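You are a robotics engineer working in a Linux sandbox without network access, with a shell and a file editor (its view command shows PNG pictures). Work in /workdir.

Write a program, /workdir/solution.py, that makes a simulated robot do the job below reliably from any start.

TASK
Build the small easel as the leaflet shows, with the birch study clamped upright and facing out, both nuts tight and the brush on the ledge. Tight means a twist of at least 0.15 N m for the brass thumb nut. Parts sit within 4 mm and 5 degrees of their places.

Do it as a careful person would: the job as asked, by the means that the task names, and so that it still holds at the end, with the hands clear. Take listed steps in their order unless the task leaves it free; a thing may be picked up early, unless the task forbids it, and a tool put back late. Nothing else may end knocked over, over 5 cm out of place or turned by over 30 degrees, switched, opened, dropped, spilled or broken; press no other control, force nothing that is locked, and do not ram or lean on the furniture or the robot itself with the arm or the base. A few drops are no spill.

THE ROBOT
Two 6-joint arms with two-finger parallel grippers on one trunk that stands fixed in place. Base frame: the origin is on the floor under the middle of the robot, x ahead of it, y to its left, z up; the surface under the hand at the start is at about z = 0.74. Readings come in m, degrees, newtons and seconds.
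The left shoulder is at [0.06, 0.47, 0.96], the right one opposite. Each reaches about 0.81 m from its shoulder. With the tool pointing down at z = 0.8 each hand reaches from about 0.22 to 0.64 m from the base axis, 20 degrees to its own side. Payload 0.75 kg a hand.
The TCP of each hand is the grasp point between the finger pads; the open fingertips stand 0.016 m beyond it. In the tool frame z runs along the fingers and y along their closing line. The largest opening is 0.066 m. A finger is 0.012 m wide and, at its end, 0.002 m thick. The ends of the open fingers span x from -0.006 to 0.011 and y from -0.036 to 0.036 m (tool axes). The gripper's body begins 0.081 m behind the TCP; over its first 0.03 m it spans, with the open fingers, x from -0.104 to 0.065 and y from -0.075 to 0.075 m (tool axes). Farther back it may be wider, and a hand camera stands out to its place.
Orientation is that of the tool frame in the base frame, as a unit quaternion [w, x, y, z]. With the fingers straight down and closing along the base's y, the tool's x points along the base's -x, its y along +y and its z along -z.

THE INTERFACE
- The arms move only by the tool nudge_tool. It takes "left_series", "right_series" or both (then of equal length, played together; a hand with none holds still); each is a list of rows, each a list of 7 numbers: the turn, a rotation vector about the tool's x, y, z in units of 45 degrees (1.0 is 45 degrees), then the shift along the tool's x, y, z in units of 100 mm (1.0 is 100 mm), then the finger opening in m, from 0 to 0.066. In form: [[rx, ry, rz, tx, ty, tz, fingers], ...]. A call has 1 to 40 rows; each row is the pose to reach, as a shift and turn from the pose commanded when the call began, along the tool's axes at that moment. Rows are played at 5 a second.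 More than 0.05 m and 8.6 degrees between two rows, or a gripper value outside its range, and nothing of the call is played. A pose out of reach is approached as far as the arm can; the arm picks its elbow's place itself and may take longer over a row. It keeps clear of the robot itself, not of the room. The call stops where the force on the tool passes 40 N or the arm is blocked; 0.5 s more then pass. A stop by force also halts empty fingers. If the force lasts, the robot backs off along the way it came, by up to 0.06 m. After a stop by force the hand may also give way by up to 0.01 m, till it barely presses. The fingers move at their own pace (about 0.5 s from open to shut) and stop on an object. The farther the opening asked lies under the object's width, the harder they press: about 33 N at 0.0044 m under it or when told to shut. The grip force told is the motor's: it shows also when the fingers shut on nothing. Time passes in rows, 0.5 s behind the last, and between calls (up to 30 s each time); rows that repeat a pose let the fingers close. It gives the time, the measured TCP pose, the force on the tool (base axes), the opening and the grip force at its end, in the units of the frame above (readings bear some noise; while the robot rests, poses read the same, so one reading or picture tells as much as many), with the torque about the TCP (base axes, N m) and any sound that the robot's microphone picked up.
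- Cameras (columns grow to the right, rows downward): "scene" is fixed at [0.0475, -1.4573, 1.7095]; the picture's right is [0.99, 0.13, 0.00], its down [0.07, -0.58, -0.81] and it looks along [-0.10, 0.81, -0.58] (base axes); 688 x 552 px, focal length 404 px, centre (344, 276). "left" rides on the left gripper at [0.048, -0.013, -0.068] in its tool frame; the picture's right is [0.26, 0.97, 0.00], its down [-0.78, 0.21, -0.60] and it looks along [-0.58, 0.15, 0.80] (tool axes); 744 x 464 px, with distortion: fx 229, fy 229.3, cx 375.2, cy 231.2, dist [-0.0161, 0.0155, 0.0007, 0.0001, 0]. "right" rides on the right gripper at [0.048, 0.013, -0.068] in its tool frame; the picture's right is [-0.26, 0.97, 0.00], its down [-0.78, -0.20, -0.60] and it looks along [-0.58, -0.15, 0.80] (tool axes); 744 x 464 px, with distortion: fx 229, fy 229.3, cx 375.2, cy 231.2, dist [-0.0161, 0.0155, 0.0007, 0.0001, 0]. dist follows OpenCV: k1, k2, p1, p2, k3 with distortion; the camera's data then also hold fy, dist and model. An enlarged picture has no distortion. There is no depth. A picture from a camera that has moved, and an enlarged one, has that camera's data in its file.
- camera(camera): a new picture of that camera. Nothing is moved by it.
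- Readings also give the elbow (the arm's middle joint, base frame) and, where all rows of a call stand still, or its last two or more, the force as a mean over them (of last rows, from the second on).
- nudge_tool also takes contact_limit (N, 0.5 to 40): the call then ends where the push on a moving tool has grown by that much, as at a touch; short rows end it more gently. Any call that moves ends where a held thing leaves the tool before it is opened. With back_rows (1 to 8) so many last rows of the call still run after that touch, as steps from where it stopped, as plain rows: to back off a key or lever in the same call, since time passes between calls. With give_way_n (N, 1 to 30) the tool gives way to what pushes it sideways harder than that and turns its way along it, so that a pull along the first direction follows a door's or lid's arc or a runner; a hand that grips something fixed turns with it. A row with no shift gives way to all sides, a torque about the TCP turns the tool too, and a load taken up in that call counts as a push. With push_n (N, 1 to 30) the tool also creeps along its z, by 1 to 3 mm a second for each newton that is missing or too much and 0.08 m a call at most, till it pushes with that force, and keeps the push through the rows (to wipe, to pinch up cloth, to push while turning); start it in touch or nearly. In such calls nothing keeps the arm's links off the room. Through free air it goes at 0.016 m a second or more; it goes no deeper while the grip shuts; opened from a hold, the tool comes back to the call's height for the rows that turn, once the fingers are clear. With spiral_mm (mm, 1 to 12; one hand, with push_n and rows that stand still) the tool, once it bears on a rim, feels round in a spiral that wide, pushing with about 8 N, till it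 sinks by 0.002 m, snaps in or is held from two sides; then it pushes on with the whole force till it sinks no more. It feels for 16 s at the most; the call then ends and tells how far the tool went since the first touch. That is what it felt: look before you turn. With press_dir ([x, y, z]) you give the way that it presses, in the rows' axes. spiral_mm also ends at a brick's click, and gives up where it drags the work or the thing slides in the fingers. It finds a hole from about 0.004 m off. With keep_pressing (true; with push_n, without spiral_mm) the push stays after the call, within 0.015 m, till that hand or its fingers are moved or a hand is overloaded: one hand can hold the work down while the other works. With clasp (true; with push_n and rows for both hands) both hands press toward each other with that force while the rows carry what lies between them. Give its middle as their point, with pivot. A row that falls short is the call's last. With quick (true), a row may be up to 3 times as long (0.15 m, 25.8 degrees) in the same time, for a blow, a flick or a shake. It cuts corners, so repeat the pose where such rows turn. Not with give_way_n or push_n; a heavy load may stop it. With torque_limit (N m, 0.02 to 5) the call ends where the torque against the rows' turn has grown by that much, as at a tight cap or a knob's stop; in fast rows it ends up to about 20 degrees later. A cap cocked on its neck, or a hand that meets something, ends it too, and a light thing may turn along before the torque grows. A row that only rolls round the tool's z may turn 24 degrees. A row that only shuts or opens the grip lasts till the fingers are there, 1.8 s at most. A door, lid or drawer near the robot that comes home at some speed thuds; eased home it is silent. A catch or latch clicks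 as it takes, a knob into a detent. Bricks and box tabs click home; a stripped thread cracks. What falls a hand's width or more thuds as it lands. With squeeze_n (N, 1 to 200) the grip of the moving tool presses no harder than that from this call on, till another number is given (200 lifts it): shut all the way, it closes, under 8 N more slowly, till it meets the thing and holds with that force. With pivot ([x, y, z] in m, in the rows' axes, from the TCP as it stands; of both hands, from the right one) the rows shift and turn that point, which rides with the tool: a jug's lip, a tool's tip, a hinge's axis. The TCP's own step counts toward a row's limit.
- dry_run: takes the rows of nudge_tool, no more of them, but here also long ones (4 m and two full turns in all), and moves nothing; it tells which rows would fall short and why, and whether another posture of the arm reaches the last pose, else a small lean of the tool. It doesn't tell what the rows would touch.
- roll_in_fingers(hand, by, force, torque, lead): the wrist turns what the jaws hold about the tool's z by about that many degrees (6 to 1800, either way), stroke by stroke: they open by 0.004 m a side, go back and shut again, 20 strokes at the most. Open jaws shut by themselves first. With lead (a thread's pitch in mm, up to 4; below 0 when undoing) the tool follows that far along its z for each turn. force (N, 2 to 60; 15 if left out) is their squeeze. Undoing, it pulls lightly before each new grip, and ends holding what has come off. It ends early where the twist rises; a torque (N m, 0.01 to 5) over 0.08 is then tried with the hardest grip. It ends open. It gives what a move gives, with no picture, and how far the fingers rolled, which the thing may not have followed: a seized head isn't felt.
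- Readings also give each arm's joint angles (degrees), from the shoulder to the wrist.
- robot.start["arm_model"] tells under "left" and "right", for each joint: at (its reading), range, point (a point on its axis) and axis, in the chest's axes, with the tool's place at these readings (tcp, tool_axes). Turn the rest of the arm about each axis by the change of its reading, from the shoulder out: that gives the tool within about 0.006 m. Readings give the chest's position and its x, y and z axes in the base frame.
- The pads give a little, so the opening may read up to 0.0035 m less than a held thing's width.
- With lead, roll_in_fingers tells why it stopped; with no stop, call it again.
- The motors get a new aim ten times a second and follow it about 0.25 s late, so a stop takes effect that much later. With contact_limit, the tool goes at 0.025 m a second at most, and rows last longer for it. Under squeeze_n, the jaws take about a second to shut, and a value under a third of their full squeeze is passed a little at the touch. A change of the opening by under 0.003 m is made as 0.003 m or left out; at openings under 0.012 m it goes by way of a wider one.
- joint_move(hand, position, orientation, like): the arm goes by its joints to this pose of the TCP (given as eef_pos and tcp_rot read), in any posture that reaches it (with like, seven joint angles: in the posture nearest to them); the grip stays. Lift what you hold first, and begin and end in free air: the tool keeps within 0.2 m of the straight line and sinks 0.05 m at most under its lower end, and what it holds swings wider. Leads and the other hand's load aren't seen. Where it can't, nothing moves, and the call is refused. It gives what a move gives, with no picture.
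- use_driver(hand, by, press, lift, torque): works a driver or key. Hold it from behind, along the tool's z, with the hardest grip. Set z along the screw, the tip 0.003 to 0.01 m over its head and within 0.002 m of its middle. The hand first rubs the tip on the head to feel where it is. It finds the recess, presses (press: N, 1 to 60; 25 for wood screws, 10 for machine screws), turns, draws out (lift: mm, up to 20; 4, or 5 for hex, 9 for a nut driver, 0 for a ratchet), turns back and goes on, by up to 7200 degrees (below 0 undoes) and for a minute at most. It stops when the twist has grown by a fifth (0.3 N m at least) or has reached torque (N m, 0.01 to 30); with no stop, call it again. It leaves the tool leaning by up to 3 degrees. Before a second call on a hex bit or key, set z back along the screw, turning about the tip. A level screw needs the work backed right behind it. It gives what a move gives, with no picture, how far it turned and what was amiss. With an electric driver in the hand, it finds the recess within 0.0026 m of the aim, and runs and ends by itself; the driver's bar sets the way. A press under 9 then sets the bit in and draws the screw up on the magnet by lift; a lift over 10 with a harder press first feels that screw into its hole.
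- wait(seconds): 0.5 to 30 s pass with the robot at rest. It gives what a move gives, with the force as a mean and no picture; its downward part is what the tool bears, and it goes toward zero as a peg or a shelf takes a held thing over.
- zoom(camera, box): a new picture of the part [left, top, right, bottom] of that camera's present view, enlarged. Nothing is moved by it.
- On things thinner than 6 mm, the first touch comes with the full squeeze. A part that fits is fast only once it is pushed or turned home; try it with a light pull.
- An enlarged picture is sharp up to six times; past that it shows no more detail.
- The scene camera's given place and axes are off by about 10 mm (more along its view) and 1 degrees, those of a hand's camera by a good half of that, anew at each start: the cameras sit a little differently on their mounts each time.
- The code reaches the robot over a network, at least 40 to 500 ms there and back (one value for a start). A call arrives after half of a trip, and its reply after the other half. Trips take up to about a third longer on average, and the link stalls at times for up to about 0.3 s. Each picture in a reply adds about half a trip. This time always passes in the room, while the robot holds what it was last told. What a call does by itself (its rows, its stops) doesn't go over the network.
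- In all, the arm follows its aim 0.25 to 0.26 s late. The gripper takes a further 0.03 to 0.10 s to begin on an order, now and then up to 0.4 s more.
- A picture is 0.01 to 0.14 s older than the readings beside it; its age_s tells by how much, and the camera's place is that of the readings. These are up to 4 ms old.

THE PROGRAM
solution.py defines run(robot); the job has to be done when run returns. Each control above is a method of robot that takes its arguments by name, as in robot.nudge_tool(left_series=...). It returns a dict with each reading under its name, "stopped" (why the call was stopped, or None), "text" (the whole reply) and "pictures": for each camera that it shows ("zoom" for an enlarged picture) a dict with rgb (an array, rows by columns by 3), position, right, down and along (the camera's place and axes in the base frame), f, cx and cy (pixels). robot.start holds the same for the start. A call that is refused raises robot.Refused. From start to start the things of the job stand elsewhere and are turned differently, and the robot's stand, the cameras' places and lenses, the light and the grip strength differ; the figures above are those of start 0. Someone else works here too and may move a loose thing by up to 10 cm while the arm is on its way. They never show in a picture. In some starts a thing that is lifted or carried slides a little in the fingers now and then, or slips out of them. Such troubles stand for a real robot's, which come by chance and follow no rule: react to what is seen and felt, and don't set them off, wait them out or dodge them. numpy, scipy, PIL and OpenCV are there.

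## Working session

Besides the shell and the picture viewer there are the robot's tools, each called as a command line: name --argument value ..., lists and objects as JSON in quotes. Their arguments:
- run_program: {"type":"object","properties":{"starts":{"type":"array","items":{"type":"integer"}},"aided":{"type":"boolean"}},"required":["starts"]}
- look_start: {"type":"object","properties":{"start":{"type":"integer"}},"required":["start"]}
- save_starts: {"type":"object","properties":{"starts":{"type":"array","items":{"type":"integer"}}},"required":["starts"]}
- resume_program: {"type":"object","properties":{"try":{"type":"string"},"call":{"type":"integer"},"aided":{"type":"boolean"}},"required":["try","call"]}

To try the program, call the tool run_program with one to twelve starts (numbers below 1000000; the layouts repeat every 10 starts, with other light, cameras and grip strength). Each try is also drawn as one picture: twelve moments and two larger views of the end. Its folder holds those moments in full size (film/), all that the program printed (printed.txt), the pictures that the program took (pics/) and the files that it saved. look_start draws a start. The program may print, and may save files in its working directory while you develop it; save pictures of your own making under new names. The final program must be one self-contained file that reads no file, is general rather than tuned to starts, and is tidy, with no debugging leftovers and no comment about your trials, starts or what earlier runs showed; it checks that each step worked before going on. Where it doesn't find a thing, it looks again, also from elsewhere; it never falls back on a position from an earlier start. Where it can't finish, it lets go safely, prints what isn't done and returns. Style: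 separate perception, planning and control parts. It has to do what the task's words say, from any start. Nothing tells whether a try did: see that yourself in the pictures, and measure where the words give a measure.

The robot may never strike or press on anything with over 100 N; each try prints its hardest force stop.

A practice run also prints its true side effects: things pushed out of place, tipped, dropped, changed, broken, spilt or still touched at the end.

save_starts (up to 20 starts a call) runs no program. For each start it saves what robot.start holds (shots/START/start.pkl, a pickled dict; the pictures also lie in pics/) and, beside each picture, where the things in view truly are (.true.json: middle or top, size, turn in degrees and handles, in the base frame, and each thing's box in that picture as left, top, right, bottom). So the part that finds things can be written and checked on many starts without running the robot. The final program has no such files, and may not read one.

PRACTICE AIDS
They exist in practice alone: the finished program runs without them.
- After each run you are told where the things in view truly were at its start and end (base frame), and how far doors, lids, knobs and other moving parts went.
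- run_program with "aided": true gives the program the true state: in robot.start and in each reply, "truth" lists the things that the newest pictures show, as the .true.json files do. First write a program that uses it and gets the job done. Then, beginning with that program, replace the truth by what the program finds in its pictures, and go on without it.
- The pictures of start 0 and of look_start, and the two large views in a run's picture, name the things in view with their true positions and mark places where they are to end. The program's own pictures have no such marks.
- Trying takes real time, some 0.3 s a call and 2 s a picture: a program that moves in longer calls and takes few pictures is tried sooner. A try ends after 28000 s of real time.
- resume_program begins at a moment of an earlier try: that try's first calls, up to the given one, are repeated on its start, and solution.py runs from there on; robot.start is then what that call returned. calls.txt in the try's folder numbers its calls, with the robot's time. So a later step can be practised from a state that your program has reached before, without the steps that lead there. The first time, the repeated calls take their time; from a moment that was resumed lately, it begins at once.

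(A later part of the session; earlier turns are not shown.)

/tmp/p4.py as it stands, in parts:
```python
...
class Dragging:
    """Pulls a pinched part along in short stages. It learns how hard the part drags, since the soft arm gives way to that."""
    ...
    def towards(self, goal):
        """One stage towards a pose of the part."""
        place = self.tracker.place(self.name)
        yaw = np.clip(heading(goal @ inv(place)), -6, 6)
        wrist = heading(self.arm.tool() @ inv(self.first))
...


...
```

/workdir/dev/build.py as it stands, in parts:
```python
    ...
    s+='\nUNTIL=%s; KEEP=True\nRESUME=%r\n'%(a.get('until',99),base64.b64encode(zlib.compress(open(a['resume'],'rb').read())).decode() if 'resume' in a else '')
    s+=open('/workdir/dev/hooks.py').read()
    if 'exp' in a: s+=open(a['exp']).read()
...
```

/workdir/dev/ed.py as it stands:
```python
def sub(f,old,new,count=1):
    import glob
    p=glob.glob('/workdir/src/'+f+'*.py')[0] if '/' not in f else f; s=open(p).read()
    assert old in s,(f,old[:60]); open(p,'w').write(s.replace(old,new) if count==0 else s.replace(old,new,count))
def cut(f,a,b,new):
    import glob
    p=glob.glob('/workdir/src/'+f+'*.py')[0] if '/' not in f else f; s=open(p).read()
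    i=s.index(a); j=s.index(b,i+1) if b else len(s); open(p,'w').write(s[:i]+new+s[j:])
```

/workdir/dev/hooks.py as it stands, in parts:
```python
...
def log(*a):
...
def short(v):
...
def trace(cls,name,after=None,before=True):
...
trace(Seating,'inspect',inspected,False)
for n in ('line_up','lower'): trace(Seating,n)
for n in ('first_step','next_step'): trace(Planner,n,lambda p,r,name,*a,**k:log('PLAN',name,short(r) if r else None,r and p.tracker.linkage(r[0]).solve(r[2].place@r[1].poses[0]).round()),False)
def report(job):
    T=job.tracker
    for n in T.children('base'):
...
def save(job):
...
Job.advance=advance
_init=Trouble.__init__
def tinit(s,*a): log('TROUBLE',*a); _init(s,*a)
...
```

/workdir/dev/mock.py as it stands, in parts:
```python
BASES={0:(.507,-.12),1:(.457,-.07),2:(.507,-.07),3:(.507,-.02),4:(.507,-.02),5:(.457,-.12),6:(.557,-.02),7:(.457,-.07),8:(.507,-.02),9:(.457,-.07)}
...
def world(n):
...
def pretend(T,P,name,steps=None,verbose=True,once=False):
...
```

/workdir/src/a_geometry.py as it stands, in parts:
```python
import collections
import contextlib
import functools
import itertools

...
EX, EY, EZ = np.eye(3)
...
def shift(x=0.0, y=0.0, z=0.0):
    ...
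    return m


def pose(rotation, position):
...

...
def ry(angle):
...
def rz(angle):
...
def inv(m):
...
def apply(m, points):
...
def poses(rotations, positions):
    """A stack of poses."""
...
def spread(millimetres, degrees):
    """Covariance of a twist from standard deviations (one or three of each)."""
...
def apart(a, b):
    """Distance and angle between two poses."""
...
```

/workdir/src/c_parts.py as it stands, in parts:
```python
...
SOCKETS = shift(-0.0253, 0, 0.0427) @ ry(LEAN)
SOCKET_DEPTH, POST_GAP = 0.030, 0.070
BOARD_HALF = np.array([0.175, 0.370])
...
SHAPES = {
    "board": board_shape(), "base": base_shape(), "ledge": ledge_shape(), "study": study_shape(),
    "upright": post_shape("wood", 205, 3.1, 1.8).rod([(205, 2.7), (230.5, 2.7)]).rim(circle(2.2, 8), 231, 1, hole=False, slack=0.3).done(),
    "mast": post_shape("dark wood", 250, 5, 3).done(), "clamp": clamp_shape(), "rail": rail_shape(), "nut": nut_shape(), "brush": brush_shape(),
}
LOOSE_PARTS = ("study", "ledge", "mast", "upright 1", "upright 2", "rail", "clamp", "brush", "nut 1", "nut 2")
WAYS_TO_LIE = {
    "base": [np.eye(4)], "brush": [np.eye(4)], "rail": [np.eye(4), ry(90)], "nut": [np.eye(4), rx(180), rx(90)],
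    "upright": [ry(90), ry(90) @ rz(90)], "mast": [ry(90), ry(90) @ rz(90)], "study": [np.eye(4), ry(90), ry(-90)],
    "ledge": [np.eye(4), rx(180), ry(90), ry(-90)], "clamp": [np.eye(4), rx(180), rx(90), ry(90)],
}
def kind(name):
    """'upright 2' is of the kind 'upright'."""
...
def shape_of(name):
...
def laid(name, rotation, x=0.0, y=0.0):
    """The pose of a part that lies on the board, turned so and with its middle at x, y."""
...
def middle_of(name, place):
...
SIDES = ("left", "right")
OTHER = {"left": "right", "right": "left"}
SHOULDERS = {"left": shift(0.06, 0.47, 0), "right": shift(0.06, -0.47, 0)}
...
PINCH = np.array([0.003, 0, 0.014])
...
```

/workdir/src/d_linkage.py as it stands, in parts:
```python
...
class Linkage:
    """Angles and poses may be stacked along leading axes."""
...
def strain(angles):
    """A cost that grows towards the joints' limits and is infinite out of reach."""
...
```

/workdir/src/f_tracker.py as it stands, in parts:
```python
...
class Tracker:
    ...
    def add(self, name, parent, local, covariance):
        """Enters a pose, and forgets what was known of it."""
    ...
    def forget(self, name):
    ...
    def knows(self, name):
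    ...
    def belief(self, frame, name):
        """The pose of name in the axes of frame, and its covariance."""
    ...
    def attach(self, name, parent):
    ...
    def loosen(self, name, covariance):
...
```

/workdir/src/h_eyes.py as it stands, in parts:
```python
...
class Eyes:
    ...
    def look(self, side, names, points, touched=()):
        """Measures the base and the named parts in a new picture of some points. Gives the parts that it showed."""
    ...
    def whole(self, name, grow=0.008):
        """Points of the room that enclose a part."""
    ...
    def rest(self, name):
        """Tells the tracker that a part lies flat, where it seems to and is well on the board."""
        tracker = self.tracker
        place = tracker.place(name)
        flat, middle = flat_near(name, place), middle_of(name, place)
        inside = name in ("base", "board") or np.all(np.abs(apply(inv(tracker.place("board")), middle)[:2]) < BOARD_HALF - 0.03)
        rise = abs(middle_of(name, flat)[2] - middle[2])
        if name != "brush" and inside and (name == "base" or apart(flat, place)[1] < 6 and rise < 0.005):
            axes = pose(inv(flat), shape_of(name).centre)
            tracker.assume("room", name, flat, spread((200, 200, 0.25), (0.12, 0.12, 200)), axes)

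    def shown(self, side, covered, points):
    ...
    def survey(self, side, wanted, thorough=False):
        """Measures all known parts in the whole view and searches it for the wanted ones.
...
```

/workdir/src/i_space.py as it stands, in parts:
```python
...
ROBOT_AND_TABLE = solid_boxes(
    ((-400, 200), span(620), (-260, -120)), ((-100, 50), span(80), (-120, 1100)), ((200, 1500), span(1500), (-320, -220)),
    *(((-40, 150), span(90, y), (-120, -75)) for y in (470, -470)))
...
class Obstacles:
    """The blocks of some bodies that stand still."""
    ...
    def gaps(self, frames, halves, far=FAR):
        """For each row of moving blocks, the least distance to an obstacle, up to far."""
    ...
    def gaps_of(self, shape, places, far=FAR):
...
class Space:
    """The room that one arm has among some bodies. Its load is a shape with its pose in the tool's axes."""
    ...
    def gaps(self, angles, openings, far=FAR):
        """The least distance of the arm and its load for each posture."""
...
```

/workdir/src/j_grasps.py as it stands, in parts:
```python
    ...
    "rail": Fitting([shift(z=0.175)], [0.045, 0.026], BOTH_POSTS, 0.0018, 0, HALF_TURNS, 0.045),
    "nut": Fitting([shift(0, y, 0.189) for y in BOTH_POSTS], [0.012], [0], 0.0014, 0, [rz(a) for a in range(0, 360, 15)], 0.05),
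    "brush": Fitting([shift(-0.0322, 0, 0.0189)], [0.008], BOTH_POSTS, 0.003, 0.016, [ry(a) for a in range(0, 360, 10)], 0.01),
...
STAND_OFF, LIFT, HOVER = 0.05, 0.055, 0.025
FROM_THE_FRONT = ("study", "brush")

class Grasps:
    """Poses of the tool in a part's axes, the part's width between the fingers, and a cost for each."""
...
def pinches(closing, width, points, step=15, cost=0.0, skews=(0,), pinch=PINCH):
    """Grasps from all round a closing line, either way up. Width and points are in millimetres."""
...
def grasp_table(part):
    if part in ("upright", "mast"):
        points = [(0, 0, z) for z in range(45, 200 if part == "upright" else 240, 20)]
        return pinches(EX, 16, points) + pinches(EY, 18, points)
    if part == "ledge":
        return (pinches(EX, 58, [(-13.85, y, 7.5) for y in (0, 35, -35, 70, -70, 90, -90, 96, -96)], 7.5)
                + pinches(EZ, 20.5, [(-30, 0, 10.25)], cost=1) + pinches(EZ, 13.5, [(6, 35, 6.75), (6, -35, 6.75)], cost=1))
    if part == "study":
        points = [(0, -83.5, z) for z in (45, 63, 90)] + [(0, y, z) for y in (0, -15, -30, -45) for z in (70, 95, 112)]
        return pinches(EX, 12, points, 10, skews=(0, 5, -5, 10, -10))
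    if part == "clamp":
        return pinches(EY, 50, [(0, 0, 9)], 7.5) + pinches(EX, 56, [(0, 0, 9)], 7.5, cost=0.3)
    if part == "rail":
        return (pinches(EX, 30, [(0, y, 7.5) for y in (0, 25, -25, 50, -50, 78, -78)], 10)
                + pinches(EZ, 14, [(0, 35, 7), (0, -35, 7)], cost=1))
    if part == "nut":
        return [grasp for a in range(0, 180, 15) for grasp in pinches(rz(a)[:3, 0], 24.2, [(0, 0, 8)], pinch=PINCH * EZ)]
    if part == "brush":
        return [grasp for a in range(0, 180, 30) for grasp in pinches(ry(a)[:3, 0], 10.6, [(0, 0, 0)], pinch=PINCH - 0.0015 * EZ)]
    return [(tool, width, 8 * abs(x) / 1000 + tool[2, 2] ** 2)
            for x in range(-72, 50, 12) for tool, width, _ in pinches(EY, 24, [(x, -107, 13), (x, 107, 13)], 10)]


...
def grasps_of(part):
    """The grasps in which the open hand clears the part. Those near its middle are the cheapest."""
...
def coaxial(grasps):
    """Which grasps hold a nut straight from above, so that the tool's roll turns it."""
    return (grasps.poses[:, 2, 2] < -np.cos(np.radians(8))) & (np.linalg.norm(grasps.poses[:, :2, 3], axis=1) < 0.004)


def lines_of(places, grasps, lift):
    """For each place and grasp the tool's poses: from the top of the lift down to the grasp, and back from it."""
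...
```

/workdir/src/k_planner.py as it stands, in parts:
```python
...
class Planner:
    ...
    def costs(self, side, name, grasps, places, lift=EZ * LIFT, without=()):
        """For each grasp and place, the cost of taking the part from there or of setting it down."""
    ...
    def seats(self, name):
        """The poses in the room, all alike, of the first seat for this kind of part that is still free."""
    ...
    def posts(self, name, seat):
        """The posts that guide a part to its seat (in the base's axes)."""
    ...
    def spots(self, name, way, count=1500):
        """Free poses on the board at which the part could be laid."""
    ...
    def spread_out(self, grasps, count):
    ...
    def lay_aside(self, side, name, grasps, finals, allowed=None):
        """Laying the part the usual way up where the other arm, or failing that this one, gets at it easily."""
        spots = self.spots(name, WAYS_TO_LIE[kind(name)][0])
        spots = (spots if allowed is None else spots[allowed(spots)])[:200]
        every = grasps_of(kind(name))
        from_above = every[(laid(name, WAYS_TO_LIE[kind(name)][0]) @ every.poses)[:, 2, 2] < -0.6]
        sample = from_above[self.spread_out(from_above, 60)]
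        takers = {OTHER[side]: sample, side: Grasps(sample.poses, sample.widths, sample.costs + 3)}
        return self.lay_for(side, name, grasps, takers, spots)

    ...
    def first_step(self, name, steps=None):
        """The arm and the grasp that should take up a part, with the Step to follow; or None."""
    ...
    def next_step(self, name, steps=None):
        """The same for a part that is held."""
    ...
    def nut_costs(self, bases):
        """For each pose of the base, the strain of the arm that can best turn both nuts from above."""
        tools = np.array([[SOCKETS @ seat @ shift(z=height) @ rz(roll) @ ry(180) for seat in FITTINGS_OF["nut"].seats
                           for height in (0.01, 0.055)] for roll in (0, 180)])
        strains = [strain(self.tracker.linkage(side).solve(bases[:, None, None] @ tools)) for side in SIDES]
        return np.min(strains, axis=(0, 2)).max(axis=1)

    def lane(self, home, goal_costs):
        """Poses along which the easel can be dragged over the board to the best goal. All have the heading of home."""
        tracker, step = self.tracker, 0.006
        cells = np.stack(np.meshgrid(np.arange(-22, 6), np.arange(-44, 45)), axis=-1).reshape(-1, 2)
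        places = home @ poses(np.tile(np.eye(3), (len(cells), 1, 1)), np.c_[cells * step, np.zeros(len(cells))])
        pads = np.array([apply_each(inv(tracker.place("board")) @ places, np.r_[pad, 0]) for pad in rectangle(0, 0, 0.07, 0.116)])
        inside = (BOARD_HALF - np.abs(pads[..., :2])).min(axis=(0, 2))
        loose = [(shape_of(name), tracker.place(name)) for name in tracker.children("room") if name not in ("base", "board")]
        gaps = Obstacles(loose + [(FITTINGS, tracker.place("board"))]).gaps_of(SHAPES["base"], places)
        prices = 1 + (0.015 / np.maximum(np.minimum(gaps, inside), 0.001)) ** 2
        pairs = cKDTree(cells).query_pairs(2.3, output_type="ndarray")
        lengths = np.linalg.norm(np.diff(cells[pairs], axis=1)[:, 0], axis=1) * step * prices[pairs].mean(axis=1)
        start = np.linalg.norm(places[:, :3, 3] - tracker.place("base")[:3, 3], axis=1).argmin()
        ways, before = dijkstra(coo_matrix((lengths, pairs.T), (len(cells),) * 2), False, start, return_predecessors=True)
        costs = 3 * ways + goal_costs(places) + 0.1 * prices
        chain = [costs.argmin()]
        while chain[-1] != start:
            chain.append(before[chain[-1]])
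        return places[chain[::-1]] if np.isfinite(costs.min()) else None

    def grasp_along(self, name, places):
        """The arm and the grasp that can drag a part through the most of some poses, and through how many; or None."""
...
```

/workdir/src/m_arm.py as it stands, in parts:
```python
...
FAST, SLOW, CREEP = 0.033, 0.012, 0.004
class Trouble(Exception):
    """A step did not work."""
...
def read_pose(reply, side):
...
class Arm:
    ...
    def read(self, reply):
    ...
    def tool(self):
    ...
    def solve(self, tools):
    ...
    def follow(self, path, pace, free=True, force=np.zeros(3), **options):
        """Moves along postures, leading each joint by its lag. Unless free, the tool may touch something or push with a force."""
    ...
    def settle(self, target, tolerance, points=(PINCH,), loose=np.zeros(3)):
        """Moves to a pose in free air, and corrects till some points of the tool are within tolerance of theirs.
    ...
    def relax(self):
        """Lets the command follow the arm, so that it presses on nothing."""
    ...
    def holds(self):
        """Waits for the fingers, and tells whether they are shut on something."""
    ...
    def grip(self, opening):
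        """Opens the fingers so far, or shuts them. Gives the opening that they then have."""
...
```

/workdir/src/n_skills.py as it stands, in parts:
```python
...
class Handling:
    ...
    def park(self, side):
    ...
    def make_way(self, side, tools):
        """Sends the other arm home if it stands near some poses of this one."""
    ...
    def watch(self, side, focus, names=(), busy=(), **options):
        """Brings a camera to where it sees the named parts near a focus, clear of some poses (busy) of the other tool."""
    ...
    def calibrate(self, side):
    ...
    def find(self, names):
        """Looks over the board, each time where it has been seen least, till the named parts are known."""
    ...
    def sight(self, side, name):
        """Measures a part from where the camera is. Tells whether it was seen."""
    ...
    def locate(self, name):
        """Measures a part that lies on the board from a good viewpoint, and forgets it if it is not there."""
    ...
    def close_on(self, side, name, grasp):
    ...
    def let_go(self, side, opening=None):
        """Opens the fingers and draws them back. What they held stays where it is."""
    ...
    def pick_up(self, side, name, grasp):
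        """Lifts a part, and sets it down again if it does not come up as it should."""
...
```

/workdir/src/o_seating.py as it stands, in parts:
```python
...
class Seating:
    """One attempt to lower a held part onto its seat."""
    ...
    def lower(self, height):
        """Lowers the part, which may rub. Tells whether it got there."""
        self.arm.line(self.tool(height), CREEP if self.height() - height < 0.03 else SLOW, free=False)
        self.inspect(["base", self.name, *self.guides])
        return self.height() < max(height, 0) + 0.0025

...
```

```bash
cd /workdir; sed -n 66,164p src/i_space.py; cat dev/env.py | head -30; cat > dev/t32.py <<'EOF'
exec(open('/workdir/dev/env.py').read())
sp=Space(Linkage(shift(0,0,.96)@SHOULDERS['right']),'right',[(ROBOT_AND_TABLE,shift(0,0,.96))])
for q5 in (90,100,105,110,116):
    q=np.tile([37,30,57,5,q5,0.],(13,1)); q[:,5]=np.linspace(-150,150,13); print(q5,(sp.gaps(q,.035)*1e3).round())
EOF
python dev/t32.py
```

```text
def arm_bodies(linkage, side, angles, opening):
    frames = linkage.frames(angles)
    return [(LINKS[1], frames[1]), (LINKS[2], frames[2]), (HANDS[side], frames[6]), (finger_blocks(round(1000 * opening)), frames[6])]


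class Space:
    """The room that one arm has among some bodies. Its load is a shape with its pose in the tool's axes."""

    def __init__(self, linkage, side, bodies, load=None):
        self.linkage, self.side, self.load, self.obstacles = linkage, side, load, Obstacles(bodies)

    def gaps(self, angles, openings, far=FAR):
        """The least distance of the arm and its load for each posture."""
        openings, result = np.broadcast_to(openings, len(angles)), [np.zeros(0)]
        for start in range(0, len(angles), 200):
            frames, around = self.linkage.frames(angles[start:start + 200]), self.obstacles
            links = np.concatenate([frames[:, k, None] @ shape.frames for k, shape in LINKS.items()], axis=1)
            sizes = np.vstack([shape.halves for shape in LINKS.values()])
            gaps = [around.hand_gaps(self.side, frames[:, 6], openings[start:start + 200], far), around.gaps(links, sizes + 0.008, far)]
            outer, outer_sizes = HANDS[self.side].frames[-1:], HANDS[self.side].halves[-1:]
            if self.load:
                shape, place = self.load
                gaps.append(around.gaps_of(shape, frames[:, 6] @ place, far))
                outer, outer_sizes = np.vstack([outer, place @ shape.frames]), np.vstack([outer_sizes, shape.halves + 0.012])
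            own = separation((frames[:, 6, None] @ outer)[:, :, None], outer_sizes[:, None], links[:, None], sizes[None])
            result.append(np.minimum.reduce(gaps + [own.min(axis=(1, 2)) + 0.008]))
        return np.concatenate(result)

    def cost_along(self, lines, openings, most=3000):
        """The cost of moving the tool along each line of poses: infinite where it cannot."""
        angles = self.linkage.solve(lines)
        cost = strain(angles).max(axis=1)
        cost[np.nan_to_num(np.abs(np.diff(angles, axis=1))).max(axis=(1, 2)) > 25] = np.inf
        cost[np.argsort(cost)[most:]] = np.inf
        least, openings = np.full(len(lines), 0.01), np.broadcast_to(openings, len(lines))
        for k in range(lines.shape[1]):
            alive = np.flatnonzero(np.isfinite(cost) & (least > WORK_GAP))
            least[alive] = np.minimum(least[alive], self.gaps(angles[alive, k], openings[alive], 0.01))
        return np.where(least > WORK_GAP, cost + 0.002 / np.maximum(least, WORK_GAP) - 0.2, np.inf)

    def route(self, start, goal, opening, rng):
        """Closely spaced postures from start to goal with their gaps, or None."""
        ends = np.array([start, goal])
        end_gaps = self.gaps(ends, opening)

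        def needed(gap, angles):
            """Near a tight end less of a gap will do."""
            return np.minimum((end_gaps - 0.0015 + 0.1 * np.maximum(np.abs(angles[:, None] - ends) @ LEVERS - 0.04, 0)).min(axis=1), gap)

        def leg(gap, a, b):
            path = np.linspace(a, b, 2 + int(np.abs(b - a) @ LEVERS / 0.014))
            gaps = self.gaps(path, opening)
            return path, gaps, gaps - needed(gap, path)

        legs = self.search(ends, functools.partial(leg, PATH_GAP))
        for width, gap in zip((0.6, 1, 1.5, 1, 2.2), PATH_GAP * np.array([1, 1, 1, 0.6, 0.6])):
            if legs:
                break
            nodes = start + (goal - start) * np.clip(rng.uniform(-0.4, 1.4, (170, 1)), 0, 1)
            nodes += rng.normal((0, -8, 0, 0, 0, 0), (10, 12, 14, 20, 18, 20), (170, 6)) * width * rng.uniform(0.2, 1, (170, 1))
            nodes = np.vstack([np.clip(nodes, LOWEST, HIGHEST), self.retreats(ends, rng)])
            legs = self.search(np.vstack([ends, nodes[self.gaps(nodes, opening) > 1.3 * needed(gap, nodes)]]), functools.partial(leg, gap))
        return legs and tuple(np.concatenate(part) for part in zip(*legs))[:2]

    def retreats(self, ends, rng, count=70):
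        """Postures in which the tool has risen or drawn back from one of the ends, without turning."""
        tools = self.linkage.tool(ends)[rng.integers(0, 2, count)]
        ways = np.where(rng.random((count, 1)) < 0.5, EZ, -tools[:, :3, 2]) + rng.normal(size=(count, 3)) * rng.choice((0, 0.5, 1.5), (count, 1))
        tools[:, :3, 3] += unit(ways) * rng.uniform(0.02, 0.14, (count, 1))
        angles = self.linkage.solve(tools)
        return angles[np.isfinite(angles).all(axis=1)]

    @staticmethod
    def search(nodes, leg):
        """A short chain of free legs from the first node to the second, or None. Legs near a spot that was blocked grow dearer."""
        points, tried = nodes * LEVERS, {}
        squares = ((points[:, None] - points) ** 2).sum(axis=-1) + 1e-9
        lengths = np.sqrt(squares) + 0.3 * squares + 0.02
        while len(tried) < 100:
            before, chain = dijkstra(lengths, indices=1, return_predecessors=True)[1], [0]
            while chain[-1] > 1 or len(chain) == 1:
                chain.append(before[chain[-1]])
            if chain[-1] < 0:
                break
            pairs = list(zip(chain, chain[1:]))
            for a, b in pairs:
                path, _, spare = tried[a, b] = tried.get((a, b)) or leg(nodes[a], nodes[b])
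                if spare.min() < 0:
                    near = ((points - path[spare.argmin()] * LEVERS) ** 2).sum(axis=1)
                    along = np.clip((squares + near[:, None] - near) / (2 * squares), 0, 1)
                    passing = (1 - along) * near[:, None] + along * near - along * (1 - along) * squares
                    lengths += (lengths > 0) * 0.15 * np.exp(-passing / 0.04 ** 2)
                    lengths[a, b] = lengths[b, a] = 0
                    break
            else:
                return [tried[pair] for pair in pairs]
        return None


import pickle,time,json,sys,glob,os
for f in sorted(glob.glob('/workdir/src/*.py')): exec(compile(open(f).read(),f,'exec'))
exec(open('/workdir/dev/tools.py').read())
90 [21. 21. 40. 45. 45. 45. 45. 45. 45. 44. 38. 28. 26.]
100 [10. 17. 37. 45. 45. 45. 45. 45. 45. 43. 35. 18. 13.]
105 [ 3. 15. 36. 44. 45. 45. 45. 45. 45. 43. 34. 12.  6.]
110 [-5. 13. 34. 44. 45. 45. 45. 45. 45. 43. 32. 10. -2.]
116 [-14.  10.  31.  44.  45.  45.  45.  45.  45.  43.  30.   7. -11.]
```

```bash
cd /workdir; cat > src/ob_screwing.py <<'EOF'
# ============================================================================
# CONTROL 5: turning a nut down on its stud
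# ============================================================================

PITCH, STROKE = 0.001, 250
RESISTING, TIGHT = 0.07, 0.22


class Screwing:
    """Turns a nut that sits on its stud, stroke by stroke from straight above, till the wrist feels that it is tight."""

    def __init__(self, handling, name):
        self.handling, self.tracker, self.name = handling, handling.tracker, name
        self.post = handling.planner.posts(name, self.tracker.local[name])[0]
        self.arm = min(handling.arms.values(), key=lambda arm: (arm.fingers > 0, strain(arm.solve(self.rolls())).min()))
        self.side, self.idle, self.small_steps = self.arm.side, [0.06], 0

    def axis(self):
        """A pose at the foot of the nut, with its z along the stud."""
        return pose(self.tracker.place(self.post), self.tracker.place(self.name)[:3, 3])

    def turned(self, tool, angles, lead=0.0):
        axis = self.axis()
        return np.array([axis @ rz(-angle) @ shift(z=-lead * angle / 360) @ inv(axis) @ tool for angle in angles])

    def rolls(self):
        """The tool's poses all round the nut."""
        return self.turned(self.axis() @ shift(z=0.007) @ ry(180) @ shift(-0.0015, 0, -PINCH[2]), np.arange(0, 360, 3))

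    def first_tool(self):
        """The one in which a stroke begins."""
        tools = self.rolls()
        return tools[np.nan_to_num(np.abs(self.arm.solve(tools)[:, 5] + STROKE / 2), nan=np.inf).argmin()]

    def roll(self):
        return self.tracker.angles(self.side)[5]

    def height(self):
        return self.tracker.belief("rail", self.name)[0][2, 3] - shape_of("rail").size[2]

    def twist(self, count=1):
        """The torque of the wrist on the nut, as the mean of some readings."""
        replies = [self.arm.reply] + [self.handling.robot.wait(seconds=0.5) for _ in range(count - 1)]
        return -np.mean([read_pose(reply, self.side)[:3, 2] @ reply[self.side + "_wrist_torque"] for reply in replies])

    def sweep(self, tools, **options):
        path = self.arm.solve(tools)
        if not np.isfinite(path).all():
            raise Trouble(f"the {self.side} arm cannot turn the {self.name}")
        return self.arm.follow(path, FAST, free=False, **options)

    def stroke(self):
        """Turns the gripped nut as far as the wrist goes, in small steps where it resists. Tells whether it is tight."""
        first, begin, width = self.arm.tool(), self.roll(), self.tracker.opening[self.side]
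        for _ in range(40):
            left = STROKE / 2 - self.roll()
            if left < 5 or self.tracker.opening[self.side] < width - 0.0018:
                break
            step, limit = (4, {}) if self.small_steps else (left / np.ceil(left / 90), {"torque_limit": 0.12})
            angles = self.roll() - begin + np.linspace(0, step, 2 + int(step / 5))
            free = self.sweep(self.turned(first, angles, PITCH), force=-2 * self.axis()[:3, 2], **limit)
            idle = np.median(self.idle)
            if self.twist() > idle + TIGHT - 0.02 and self.twist(4) > idle + TIGHT - 0.01:
                return True
            self.small_steps = 5 if not free or self.twist() > idle + RESISTING else max(0, self.small_steps - 1)
            self.idle += [self.twist()] * (not self.small_steps)
        self.tracker.local[self.name] = self.tracker.local[self.name] @ shift(z=-PITCH * (self.roll() - begin) / 360)
        return False

    def inspect(self):
        eyes = self.handling.eyes
        if self.name not in eyes.look(self.side, ["rail", self.post, self.name], eyes.whole(self.name, 0.02), [self.post, self.name]):
            raise Trouble(f"the {self.name} is not seen on its stud")

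    def regrip(self):
        """Opens the fingers, turns them back, and shuts them on the nut again."""
        arm = self.arm
        if self.tracker.opening[self.side] < NUT_WIDTH - 0.005:
            raise Trouble(f"the fingers have slid off the {self.name}")
        arm.relax()
        arm.grip(NUT_WIDTH + 0.012)
        self.sweep(self.turned(self.first_tool(), np.linspace(self.roll() + STROKE / 2, 0, 50)))
        self.inspect()
        if arm.settle(self.first_tool(), 0.0012) > 0.003 or abs(arm.grip(0) - NUT_WIDTH) > 0.002:
            raise Trouble(f"the fingers did not close on the {self.name}")

    def run(self):
        self.handling.make_way(self.side, self.rolls()[::10])
        if self.arm.fingers > 0:
            self.handling.close_on(self.side, self.name, Grasps([inv(self.tracker.place(self.name)) @ self.first_tool()], [NUT_WIDTH], [0]))
        for _ in range(18):
            if self.stroke():
                self.handling.let_go(self.side)
                self.tracker.loosen(self.name, spread((0.3, 0.3, 1.5), 0.3))
                self.inspect()
                if self.height() < 0.003:
                    return
                break
            self.regrip()
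        raise Trouble(f"the {self.name} does not go down its thread")


EOF
cat > src/p_job.py <<'EOF'
# ============================================================================
# THE JOB
# ============================================================================


class Job(Handling):
    def __init__(self, robot):
        super().__init__(robot)
        self.tight, self.friction = set(), {"base": 4.0, "study": 0.8}

    # ---- trying till it works

    @contextlib.contextmanager
    def attempt(self, action):
        """Tells the planner whether an action worked."""
        self.planner.setbacks[action] += 1
        yield
        self.planner.setbacks.clear()

    def recover(self):
        """Frees the hands that carry nothing, and makes sure of where the easel stands."""
        for side, arm in self.arms.items():
            name = self.tracker.held(side)
            if name and not arm.holds():
                self.tracker.forget(name)
            if arm.fingers == 0 and not self.tracker.held(side):
                self.let_go(side)

    def persist(self, what, done, step, tries=14):
        troubled = False
        for _ in range(tries):
            try:
                if troubled:
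                    self.recover()
                troubled = False
                if done():
                    return
                step()
            except (Trouble, self.robot.Refused) as trouble:
                print("Trying again:", trouble)
                troubled = True
        if troubled or not done():
            raise Trouble(what)

    # ---- fitting parts

    def seat(self, side, name, step):
        tracker, seating = self.tracker, Seating(self, name, step.place)
        seating.run()
        if kind(name) == "nut":
            tracker.attach(name, "base")
            return
        self.let_go(side)
        tracker.add(name, "base", seating.seat, shape_of(name).spread(1.5, 1.2))
        if not [watcher for watcher in SIDES if self.sight(watcher, name)]:
            self.locate(name)

    def advance(self, name, steps=None):
        """Takes one step with a part towards its seat."""
        self.find(["base", name])
        held = self.tracker.parent[name] in SIDES
        plan = self.planner.next_step(name, steps) if held else self.planner.first_step(name, steps)
        if not plan:
            raise Trouble(f"there is no way to handle the {name}")
        side, grasp, step = plan
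        with self.attempt(step.action if held else "pick up"):
            if held:
                {"seat": self.seat, "hand over": self.hand_over, "lay": self.lay}[step.action](side, name, step)
            else:
                self.pick_up(side, name, grasp)

    def fitted(self, name):
        return self.tracker.parent.get(name) == "base"

    def fit(self, name):
        self.persist(f"the {name} is not fitted", lambda: self.fitted(name), lambda: self.advance(name))

    def screw_on(self, name):
        def step():
            if self.fitted(name):
                Screwing(self, name).run()
                self.tight.add(name)
            else:
                self.advance(name)

        self.persist(f"the {name} is not tight", lambda: name in self.tight, step, 18)

    def make_handy(self, name):
        """Moves a nut that the finished frame would put out of reach."""
        later, lane = self.planner.foresee()

        def done():
            return self.tracker.parent.get(name) == "room" and later.handy(name, self.tracker.place(name)[None])[0]

        def allowed(spots):
            clear = Obstacles([(SHAPES["base"], place) for place in lane[::4]]).gaps_of(shape_of(name), spots, 0.03) > 0.025
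            return clear & later.handy(name, spots)

        steps = functools.partial(self.planner.lay_aside, allowed=allowed), self.planner.lay_aside, self.planner.hand_back
        with contextlib.suppress(Trouble):
            self.persist(f"the {name} is not put by", done, lambda: self.advance(name, steps), 8)
        self.put_down()

    def put_down(self):
        """Lays down what the hands hold."""
        steps = self.planner.lay_aside, self.planner.hand_back
        for name in filter(None, [self.tracker.held(side) for side in SIDES]):
            self.persist(f"the {name} cannot be put down", lambda: self.tracker.parent.get(name) not in SIDES,
                         lambda: self.advance(name, steps), 5)

    # ---- dragging

    def drag(self, name, places, tolerance):
        """Drags a part through as many of some poses (in the axes of what bears it) as one grasp allows."""
        tracker = self.tracker
        bearer = tracker.parent[name]
        plan = self.planner.grasp_along(name, tracker.place(bearer) @ places)
        if not plan:
            raise Trouble(f"there is no way to drag the {name}")
        side, grasp, count = plan
        with self.attempt("drag"):
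            busy = [tracker.place(bearer) @ place @ grasp.poses[0] for place in places[:count:3]]
            focus = middle_of(name, tracker.place(bearer) @ places[count // 2])
            self.watch(OTHER[side], focus, [name], busy, distances=(0.25, 0.45), elevations=(25, 70))
            self.close_on(side, name, grasp)
            dragging = Dragging(self, side, name, self.friction[name])
            for place in places[count - 1::-3][::-1]:
                dragging.towards(tracker.place(bearer) @ place)
            for _ in range(4):
                if count == len(places) and apart(tracker.local[name], places[-1])[0] > tolerance:
                    dragging.towards(tracker.place(bearer) @ places[-1])
            self.let_go(side)
            dragging.inspect()

    def centre_study(self):
        """Slides the study along the ledge till it is in front of the mast."""
        def offset():
            return self.tracker.local["study"][1, 3]

        def step():
            ways = np.linspace(0, -offset(), 2 + int(abs(offset()) / 0.005))[1:]
            self.drag("study", np.array([shift(y=way) for way in ways]) @ self.tracker.local["study"], 0.001)

        self.persist("the study is not in the middle", lambda: abs(offset()) < 0.002, step, 6)

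    def easel_to_station(self):
        """Drags the easel to where an arm can get right above its studs."""
        def lane():
            return self.planner.lane(self.tracker.place("home"), self.planner.nut_costs)

        self.tracker.add("home", "base", np.eye(4), spread(0.01, 0.01))
        self.tracker.attach("home", "room")
        self.persist("the studs are out of reach", lambda: len(lane()) < 4, lambda: self.drag("base", lane()[1:], 0.01), 8)

    def easel_home(self):
        def done():
            far, turned = apart(self.tracker.place("base"), self.tracker.place("home"))
            return far < 0.004 and turned < 4.5

        def step():
            home = self.tracker.place("home")
            lane = self.planner.lane(home, lambda places: 500 * np.linalg.norm((places - home)[:, :3, 3], axis=1))
            self.drag("base", lane[len(lane) > 1:], 0.0015)

        self.persist("the easel is not back in its place", done, step, 8)

    # ---- the order of things

    def prepare(self):
        for side in SIDES:
            self.calibrate(side)
        for side in SIDES:
            self.eyes.survey(side, [])
        self.find(["base", *LOOSE_PARTS])

    def withdraw(self):
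        for side in SIDES + SIDES[:1]:
            self.park(side)

    def steps(self):
        yield self.prepare
        for name in NUTS:
            yield functools.partial(self.make_handy, name)
        for name in FRAME:
            yield functools.partial(self.fit, name)
            if name == "study":
                yield self.centre_study
        yield self.easel_to_station
        for name in NUTS:
            yield functools.partial(self.screw_on, name)
        yield self.easel_home
        yield functools.partial(self.fit, "brush")
        yield self.withdraw


def run(robot):
    job = Job(robot)
    try:
        for step in job.steps():
            step()
    except Trouble as trouble:
        print("Not done:", trouble)
EOF
python - <<'EOF'
exec(open('/workdir/dev/ed.py').read())
sub('c_','LOOSE_PARTS = (','''FRAME, NUTS = ("upright 1", "upright 2", "ledge", "mast", "study", "clamp", "rail"), ("nut 1", "nut 2")
LOOSE_PARTS = (''')
sub('c_','SOCKET_DEPTH, POST_GAP = 0.030, 0.070','SOCKET_DEPTH, POST_GAP, NUT_WIDTH = 0.030, 0.070, 0.0242')
sub('j_','pinches(rz(a)[:3, 0], 24.2, [(0, 0, 8)], pinch=PINCH * EZ)','pinches(rz(a)[:3, 0], 1000 * NUT_WIDTH, [(0, 0, 8)], pinch=NUT_PINCH)')
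sub('j_','[0.012], [0], 0.0014, 0, [rz','[0.005], [0], 0.0014, 0.007, [rz')
sub('j_','FROM_THE_FRONT = ','NUT_PINCH = PINCH * [0.5, 1, 1]\nFROM_THE_FRONT = ')
sub('j_','< 0.004)\n\n\ndef lines_of','< 0.005)\n\n\ndef lines_of')
sub('ob_','shift(-0.0015, 0, -PINCH[2])','shift(*-NUT_PINCH)')
sub('o_','max(height, 0) + 0.0025','max(height, self.fitting.drop) + 0.0025')
sub('k_','return np.min(strains, axis=(0, 2)).max(axis=1)','return 2 * np.min(strains, axis=(0, 2)).max(axis=1)')
sub('k_','''        return places[chain[::-1]] if np.isfinite(costs.min()) else None
''','''        return places[chain[::-1] if np.isfinite(costs.min()) else [start]]

    def foresee(self):
        """A planner for the time when the finished frame has been dragged to where its nuts are turned; and the lane to there."""
        tracker = copy.deepcopy(self.tracker)
        later, home = Planner(tracker), tracker.place("base")
        for name in FRAME:
            tracker.add(name, "base", inv(home) @ later.seats(name)[0], np.zeros((6, 6)))
        lane = later.lane(home, later.nut_costs)
        tracker.local["base"] = lane[-1]
        return later, lane

    def from_above(self, name, place):
        """A sample of the grasps that come from above on a part that lies so."""
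        every = grasps_of(kind(name))
        steep = every[(place @ every.poses)[:, 2, 2] < -0.6]
        return steep[self.spread_out(steep, 60)]

    def handy(self, name, places):
        """For some poses of a part that lie the same way up, whether an arm gets at it easily."""
        grasps = self.from_above(name, places[0])
        return np.min([self.costs(side, name, grasps, places).min(axis=0) for side in SIDES], axis=0) < 0.5
''')
cut('k_','        spots = (spots if allowed is None','        takers = {OTHER[side]: sample','''        spots = spots[:400][allowed(spots[:400])] if allowed and len(spots) else spots[:200]
        sample = self.from_above(name, laid(name, WAYS_TO_LIE[kind(name)][0]))
''')
sub('k_','''        while chain[-1] != start:
''','''        while chain[-1] != start and np.isfinite(costs.min()):
''') if 0 else None
sub('a_','import contextlib\n','import contextlib\nimport copy\n')
sub('/workdir/dev/hooks.py',"for n in ('line_up','lower'): trace(Seating,n)","""for n in ('line_up','lower'): trace(Seating,n)
trace(Screwing,'sweep',lambda s,r,*a,**k:log('  * twist %.3f idle %.3f roll %.0f small %d'%(s.twist(),np.median(s.idle),s.roll(),s.small_steps)),False)
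trace(Screwing,'inspect',lambda s,r,*a,**k:log('  * nut height %.2f'%(1e3*s.height()),apply(inv(s.axis())@s.arm.tool(),NUT_PINCH)*1e3),False)
trace(Planner,'grasp_along',lambda p,r,name,places:log('PLAN drag',name,len(places),short(r) if r else None,places[-1][:3,3]*1e3),False)""")
sub('/workdir/dev/hooks.py',"_init=Trouble.__init__","""_drag=Job.drag
def drag(job,*a,**k): save(job); return _drag(job,*a,**k)
Job.drag=drag
_init=Trouble.__init__""")
EOF
head -20 src/a_geometry.py; cat dev/mock.py dev/t28.py
```

```text
import collections
import contextlib
import copy
import functools
import itertools

import cv2
import numpy as np
from scipy.sparse import coo_matrix
from scipy.sparse.csgraph import dijkstra
from scipy.spatial import cKDTree
from scipy.spatial.transform import Rotation

# ============================================================================
# GEOMETRY. Lengths are in metres and angles in degrees. A pose is a 4 x 4
# matrix. A twist is (shift, rotation vector in radians) in the pose's own axes.
# ============================================================================

EX, EY, EZ = np.eye(3)

BASES={0:(.507,-.12),1:(.457,-.07),2:(.507,-.07),3:(.507,-.02),4:(.507,-.02),5:(.457,-.12),6:(.557,-.02),7:(.457,-.07),8:(.507,-.02),9:(.457,-.07)}
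def things(n):
    T={}
    for f in glob.glob(f'/workdir/shots/{n}/pics/*.true.json'):
        for t in json.load(open(f))['things']: T[(t['name'],tuple(np.round(t['centre'][:2],2)))]=t
    return list(T.values())
def world(n):
    T=Tracker([0,0,.96]); b=BASES[n]; cov=spread(.1,.1)
    T.add('base','room',shift(*b,.751),cov); T.add('board','room',shift(*b,.751)@BOARD_FROM_BASE,cov); T.add('study','room',T.place('board')@HOLDER,cov)
    T.add('brush','room',T.place('board')@RESTS@shift(z=.014),cov); c={'upright':0,'nut':0}
    for t in sorted(things(n),key=lambda t:t['centre'][1]):
        k={'easel upright':'upright','easel mast':'mast','easel ledge':'ledge','easel clamp block':'clamp','easel head rail':'rail','brass thumb nut':'nut'}.get(t['name'])
        if not k: continue
        name=k
        if k in c: c[k]+=1; name=f'{k} {c[k]}'
        P=laid(name,rz(t['yaw']+90)@WAYS_TO_LIE[k][0],*t['centre'][:2])
        if k=='nut' and t['tilt']>20: P=pose(ry(t['tilt']),t['centre'])@shift(z=-.008)
        T.add(name,'room',P,cov)
    for s in SIDES: T.moved(s,T.linkage(s).solve(RESTING[s][0]))
    return T
def describe(T,side,tool): 
    z=tool[:3,2]; return 'az %.0f pitch %.0f q %s'%(np.degrees(np.arctan2(z[1],z[0])),np.degrees(np.arcsin(-z[2])),np.round(T.linkage(side).solve(tool)).astype(int))
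def pretend(T,P,name,steps=None,verbose=True,once=False):
    t=time.time(); r=P.first_step(name,steps)
    for k in range(3):
        if not r: print('   ',name,'NO PLAN'); break
        side,g,step=r
        if T.parent[name]=='room':
            tool=T.place(name)@g.poses[0]; print(f'  {name}: {side} picks at',apply(g.poses[0],PINCH)*1e3,describe(T,side,tool))
            T.moved(side,T.linkage(side).solve(shift(z=.05)@tool)); T.add(name,side,inv(g.poses[0]),spread(.1,.1)); T.opening[side]=g.widths[0]
        print(f'      {step.action} cost {step.cost:.1f}',describe(T,side,step.place@g.poses[0]),middle_of(name,step.place).round(3),'%.1fs'%(time.time()-t)); t=time.time()
        goal=T.linkage(side).solve((P.approach(name) if step.action=='seat' else shift(z=.05*(step.action=='lay')))@step.place@g.poses[0])
        if P.route(side,goal) is None: print('      NO ROUTE')
        T.moved(side,T.linkage(side).solve(RESTING[side][0])); T.opening[side]=.066
        if step.action=='hand over':
            o=OTHER[side]; T.moved(o,T.linkage(o).solve(step.place@step.grasp.poses[0])); T.add(name,o,inv(step.grasp.poses[0]),spread(.1,.1)); T.opening[o]=step.grasp.widths[0]
            print('         to',apply(step.grasp.poses[0],PINCH)*1e3); r=P.next_step(name)
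        elif step.action=='lay':
            T.add(name,'room',step.place,spread(.1,.1))
            if once: return
            r=P.first_step(name)
        else: T.add(name,'base',inv(T.place('base'))@step.place,spread(.1,.1)); return
    T.add(name,'base',inv(T.place('base'))@P.seats(name)[0],spread(.1,.1))
exec(open('dev/env.py').read()); exec(open('dev/mock.py').read()); np.set_printoptions(precision=3)
for n in map(int,sys.argv[1]):
    T=world(n); P=Planner(T); print('layout',n,BASES[n],[k for k in LOOSE_PARTS if not T.knows(k)])
    for name in ('upright 1','upright 2','ledge','mast','study','clamp','rail','brush'):
        if not T.knows(name): continue
        if name in sys.argv[2].split(','):
            pretend(T,P,name)
            if name=='study':
                r=P.grasp_along(name,P.seats(name)[:1]); print('   slide',T.local[name][1,3].round(3),r and (r[0],r[1].costs,apply(r[1].poses[0],PINCH)*1e3,describe(T,r[0],T.place(name)@r[1].poses[0])))
        if name=='brush': break
        T.add(name,'base',inv(T.place('base'))@P.seats(name)[0],spread(.1,.1))
        if name=='rail' and 'drag' in sys.argv[2]:
            t=time.time(); home=T.place('base'); L=P.lane(home,lambda p:2*P.nut_costs(p))
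            print('  lane',len(L),L[-1,:2,3]-home[:2,3],P.nut_costs(L[-1:]),'%.1fs'%(time.time()-t))
            print('   nut q',[T.linkage('right').solve(L[-1]@SOCKETS@s@shift(z=h)@ry(180)).round() for s in FITTINGS_OF['nut'].seats[:1] for h in (.02,)])
            r=P.grasp_along('base',L[::-3][::-1]); print('   grasp',len(L[::-3]),r and (r[0],r[2],r[1].costs,apply(r[1].poses[0],PINCH)*1e3,describe(T,r[0],home@r[1].poses[0]),describe(T,r[0],L[-1]@r[1].poses[0])),'%.1fs'%(time.time()-t))
```

```bash
cd /workdir; python - <<'EOF'
exec(open('/workdir/dev/ed.py').read())
sub('k_','chain = [costs.argmin()]','chain = [costs.argmin() if np.isfinite(costs.min()) else start]')
sub('k_','places[chain[::-1] if np.isfinite(costs.min()) else [start]]','places[chain[::-1]]')
EOF
cat > dev/t33.py <<'EOF'
exec(open('dev/env.py').read()); exec(open('dev/mock.py').read()); np.set_printoptions(precision=3)
for n in map(int,sys.argv[1]):
    T=world(n); P=Planner(T); print('layout',n,BASES[n],[k for k in LOOSE_PARTS if not T.knows(k)])
    for name in NUTS:
        if not T.knows(name): continue
        t=time.time(); later,lane=P.foresee()
        def allowed(spots):
            clear = Obstacles([(SHAPES["base"], place) for place in lane[::4]]).gaps_of(shape_of(name), spots, 0.03) > 0.025
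            return clear & later.handy(name, spots)
        steps = functools.partial(P.lay_aside, allowed=allowed), P.lay_aside, P.hand_back
        for k in range(3):
            h=later.handy(name,T.place(name)[None])[0]; print('  ',name,middle_of(name,T.place(name)),'handy',h,'station',lane[-1,:2,3],'%.1fs'%(time.time()-t))
            if h: break
            pretend(T,P,name,steps,once=True)
            if T.parent[name]!='room': break
EOF
(python dev/t33.py 01234 > /tmp/a.txt 2>&1 &  python dev/t33.py 56789 > /tmp/b.txt 2>&1; wait); cat /tmp/a.txt /tmp/b.txt
```

```text
layout 0 (0.507, -0.12) []
   nut 1 [0.621 0.068 0.759] handy False station [ 0.411 -0.348] 0.1s
  nut 1: left picks at [-0.919 -0.919  7.25 ] az -44 pitch 60 q [-34  66  41  -7  44  14]
      lay cost 2.5 az 6 pitch 60 q [-68  48  76  37  53 -96] [0.355 0.005 0.759] 0.4s
   nut 1 [0.355 0.005 0.759] handy True station [ 0.411 -0.348] 0.5s
   nut 2 [0.629 0.217 0.759] handy True station [ 0.411 -0.348] 0.1s
layout 1 (0.457, -0.07) ['nut 2']
   nut 1 [0.625 0.13  0.752] handy False station [ 0.385 -0.298] 0.1s
  nut 1: left picks at [0.388 0.    9.449] az -0 pitch 65 q [-36  64  43  18  53 136]
      hand over cost 3.4 az -94 pitch 22 q [-53  10  92 -71  40 109] [ 0.289 -0.052  1.101] 1.4s
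         to [ 0.  -1.5  8. ]
      hand over cost 1.5 az 32 pitch 28 q [ 70   7  83 -49  45 -89] [0.359 0.004 1.146] 0.8s
         to [-0.75   0.     6.701]
      hand over cost 1.7 az -103 pitch -8 q [ -52   37   80 -118   60  -55] [ 0.318 -0.127  1.06 ] 0.8s
         to [0.  1.5 8. ]
layout 2 (0.507, -0.07) []
   nut 1 [0.372 0.046 0.759] handy True station [ 0.405 -0.304] 0.1s
   nut 2 [0.673 0.243 0.752] handy False station [ 0.405 -0.304] 0.1s
    nut 2 NO PLAN
layout 3 (0.507, -0.02) []
   nut 1 [0.655 0.118 0.759] handy False station [ 0.399 -0.26 ] 0.1s
  nut 1: left picks at [-1.299  0.     8.75 ] az -19 pitch 60 q [-33  66  41  10  45 161]
      lay cost 2.5 az 63 pitch 60 q [-61  51  71  25  77  46] [0.361 0.105 0.759] 0.9s
   nut 1 [0.361 0.105 0.759] handy True station [ 0.399 -0.26 ] 1.0s
   nut 2 [0.656 0.227 0.759] handy True station [ 0.399 -0.26 ] 0.1s
layout 4 (0.507, -0.02) []
   nut 1 [0.661 0.132 0.759] handy False station [ 0.399 -0.26 ] 0.0s
  nut 1: left picks at [-0.336  1.255  8.75 ] az -17 pitch 60 q [-32  65  42  10  44 160]
      lay cost 2.4 az 66 pitch 60 q [-62  51  70  24  79  44] [0.355 0.105 0.759] 0.5s
   nut 1 [0.355 0.105 0.759] handy True station [ 0.399 -0.26 ] 0.6s
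   nut 2 [0.634 0.204 0.759] handy True station [ 0.399 -0.26 ] 0.1s
layout 5 (0.457, -0.12) []
   nut 1 [0.582 0.014 0.759] handy False station [ 0.397 -0.348] 0.1s
    nut 1 NO PLAN
   nut 2 [0.325 0.214 0.759] handy True station [ 0.397 -0.348] 0.1s
layout 6 (0.557, -0.02) []
   nut 1 [0.697 0.331 0.759] handy True station [ 0.443 -0.266] 0.1s
   nut 2 [0.416 0.34  0.759] handy True station [ 0.443 -0.266] 0.1s
layout 7 (0.457, -0.07) []
   nut 1 [ 0.627 -0.096  0.752] handy False station [ 0.385 -0.298] 0.1s
    nut 1 NO PLAN
   nut 2 [0.607 0.179 0.759] handy True station [ 0.385 -0.298] 0.1s
layout 8 (0.507, -0.02) []
   nut 1 [0.659 0.143 0.759] handy False station [ 0.399 -0.26 ] 0.1s
  nut 1: left picks at [-0.919  0.919  8.75 ] az -9 pitch 60 q [-32  64  44  16  45 148]
      lay cost 1.8 az -176 pitch 60 q [-41  55  62 -21  85 -39] [0.363 0.101 0.759] 0.6s
   nut 1 [0.363 0.101 0.759] handy True station [ 0.399 -0.26 ] 0.7s
   nut 2 [0.569 0.324 0.759] handy True station [ 0.399 -0.26 ] 0.1s
layout 9 (0.457, -0.07) ['nut 2']
   nut 1 [ 0.582 -0.095  0.759] handy False station [ 0.385 -0.298] 0.1s
  nut 1: right picks at [-1.125 -0.65   8.75 ] az -6 pitch 60 q [  43   60   53  -29   51 -116]
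      lay cost 1.2 az 93 pitch 60 q [ 58  45  83  34  31 119] [0.311 0.055 0.759] 0.5s
   nut 1 [0.311 0.055 0.759] handy True station [ 0.385 -0.298] 0.7s
```

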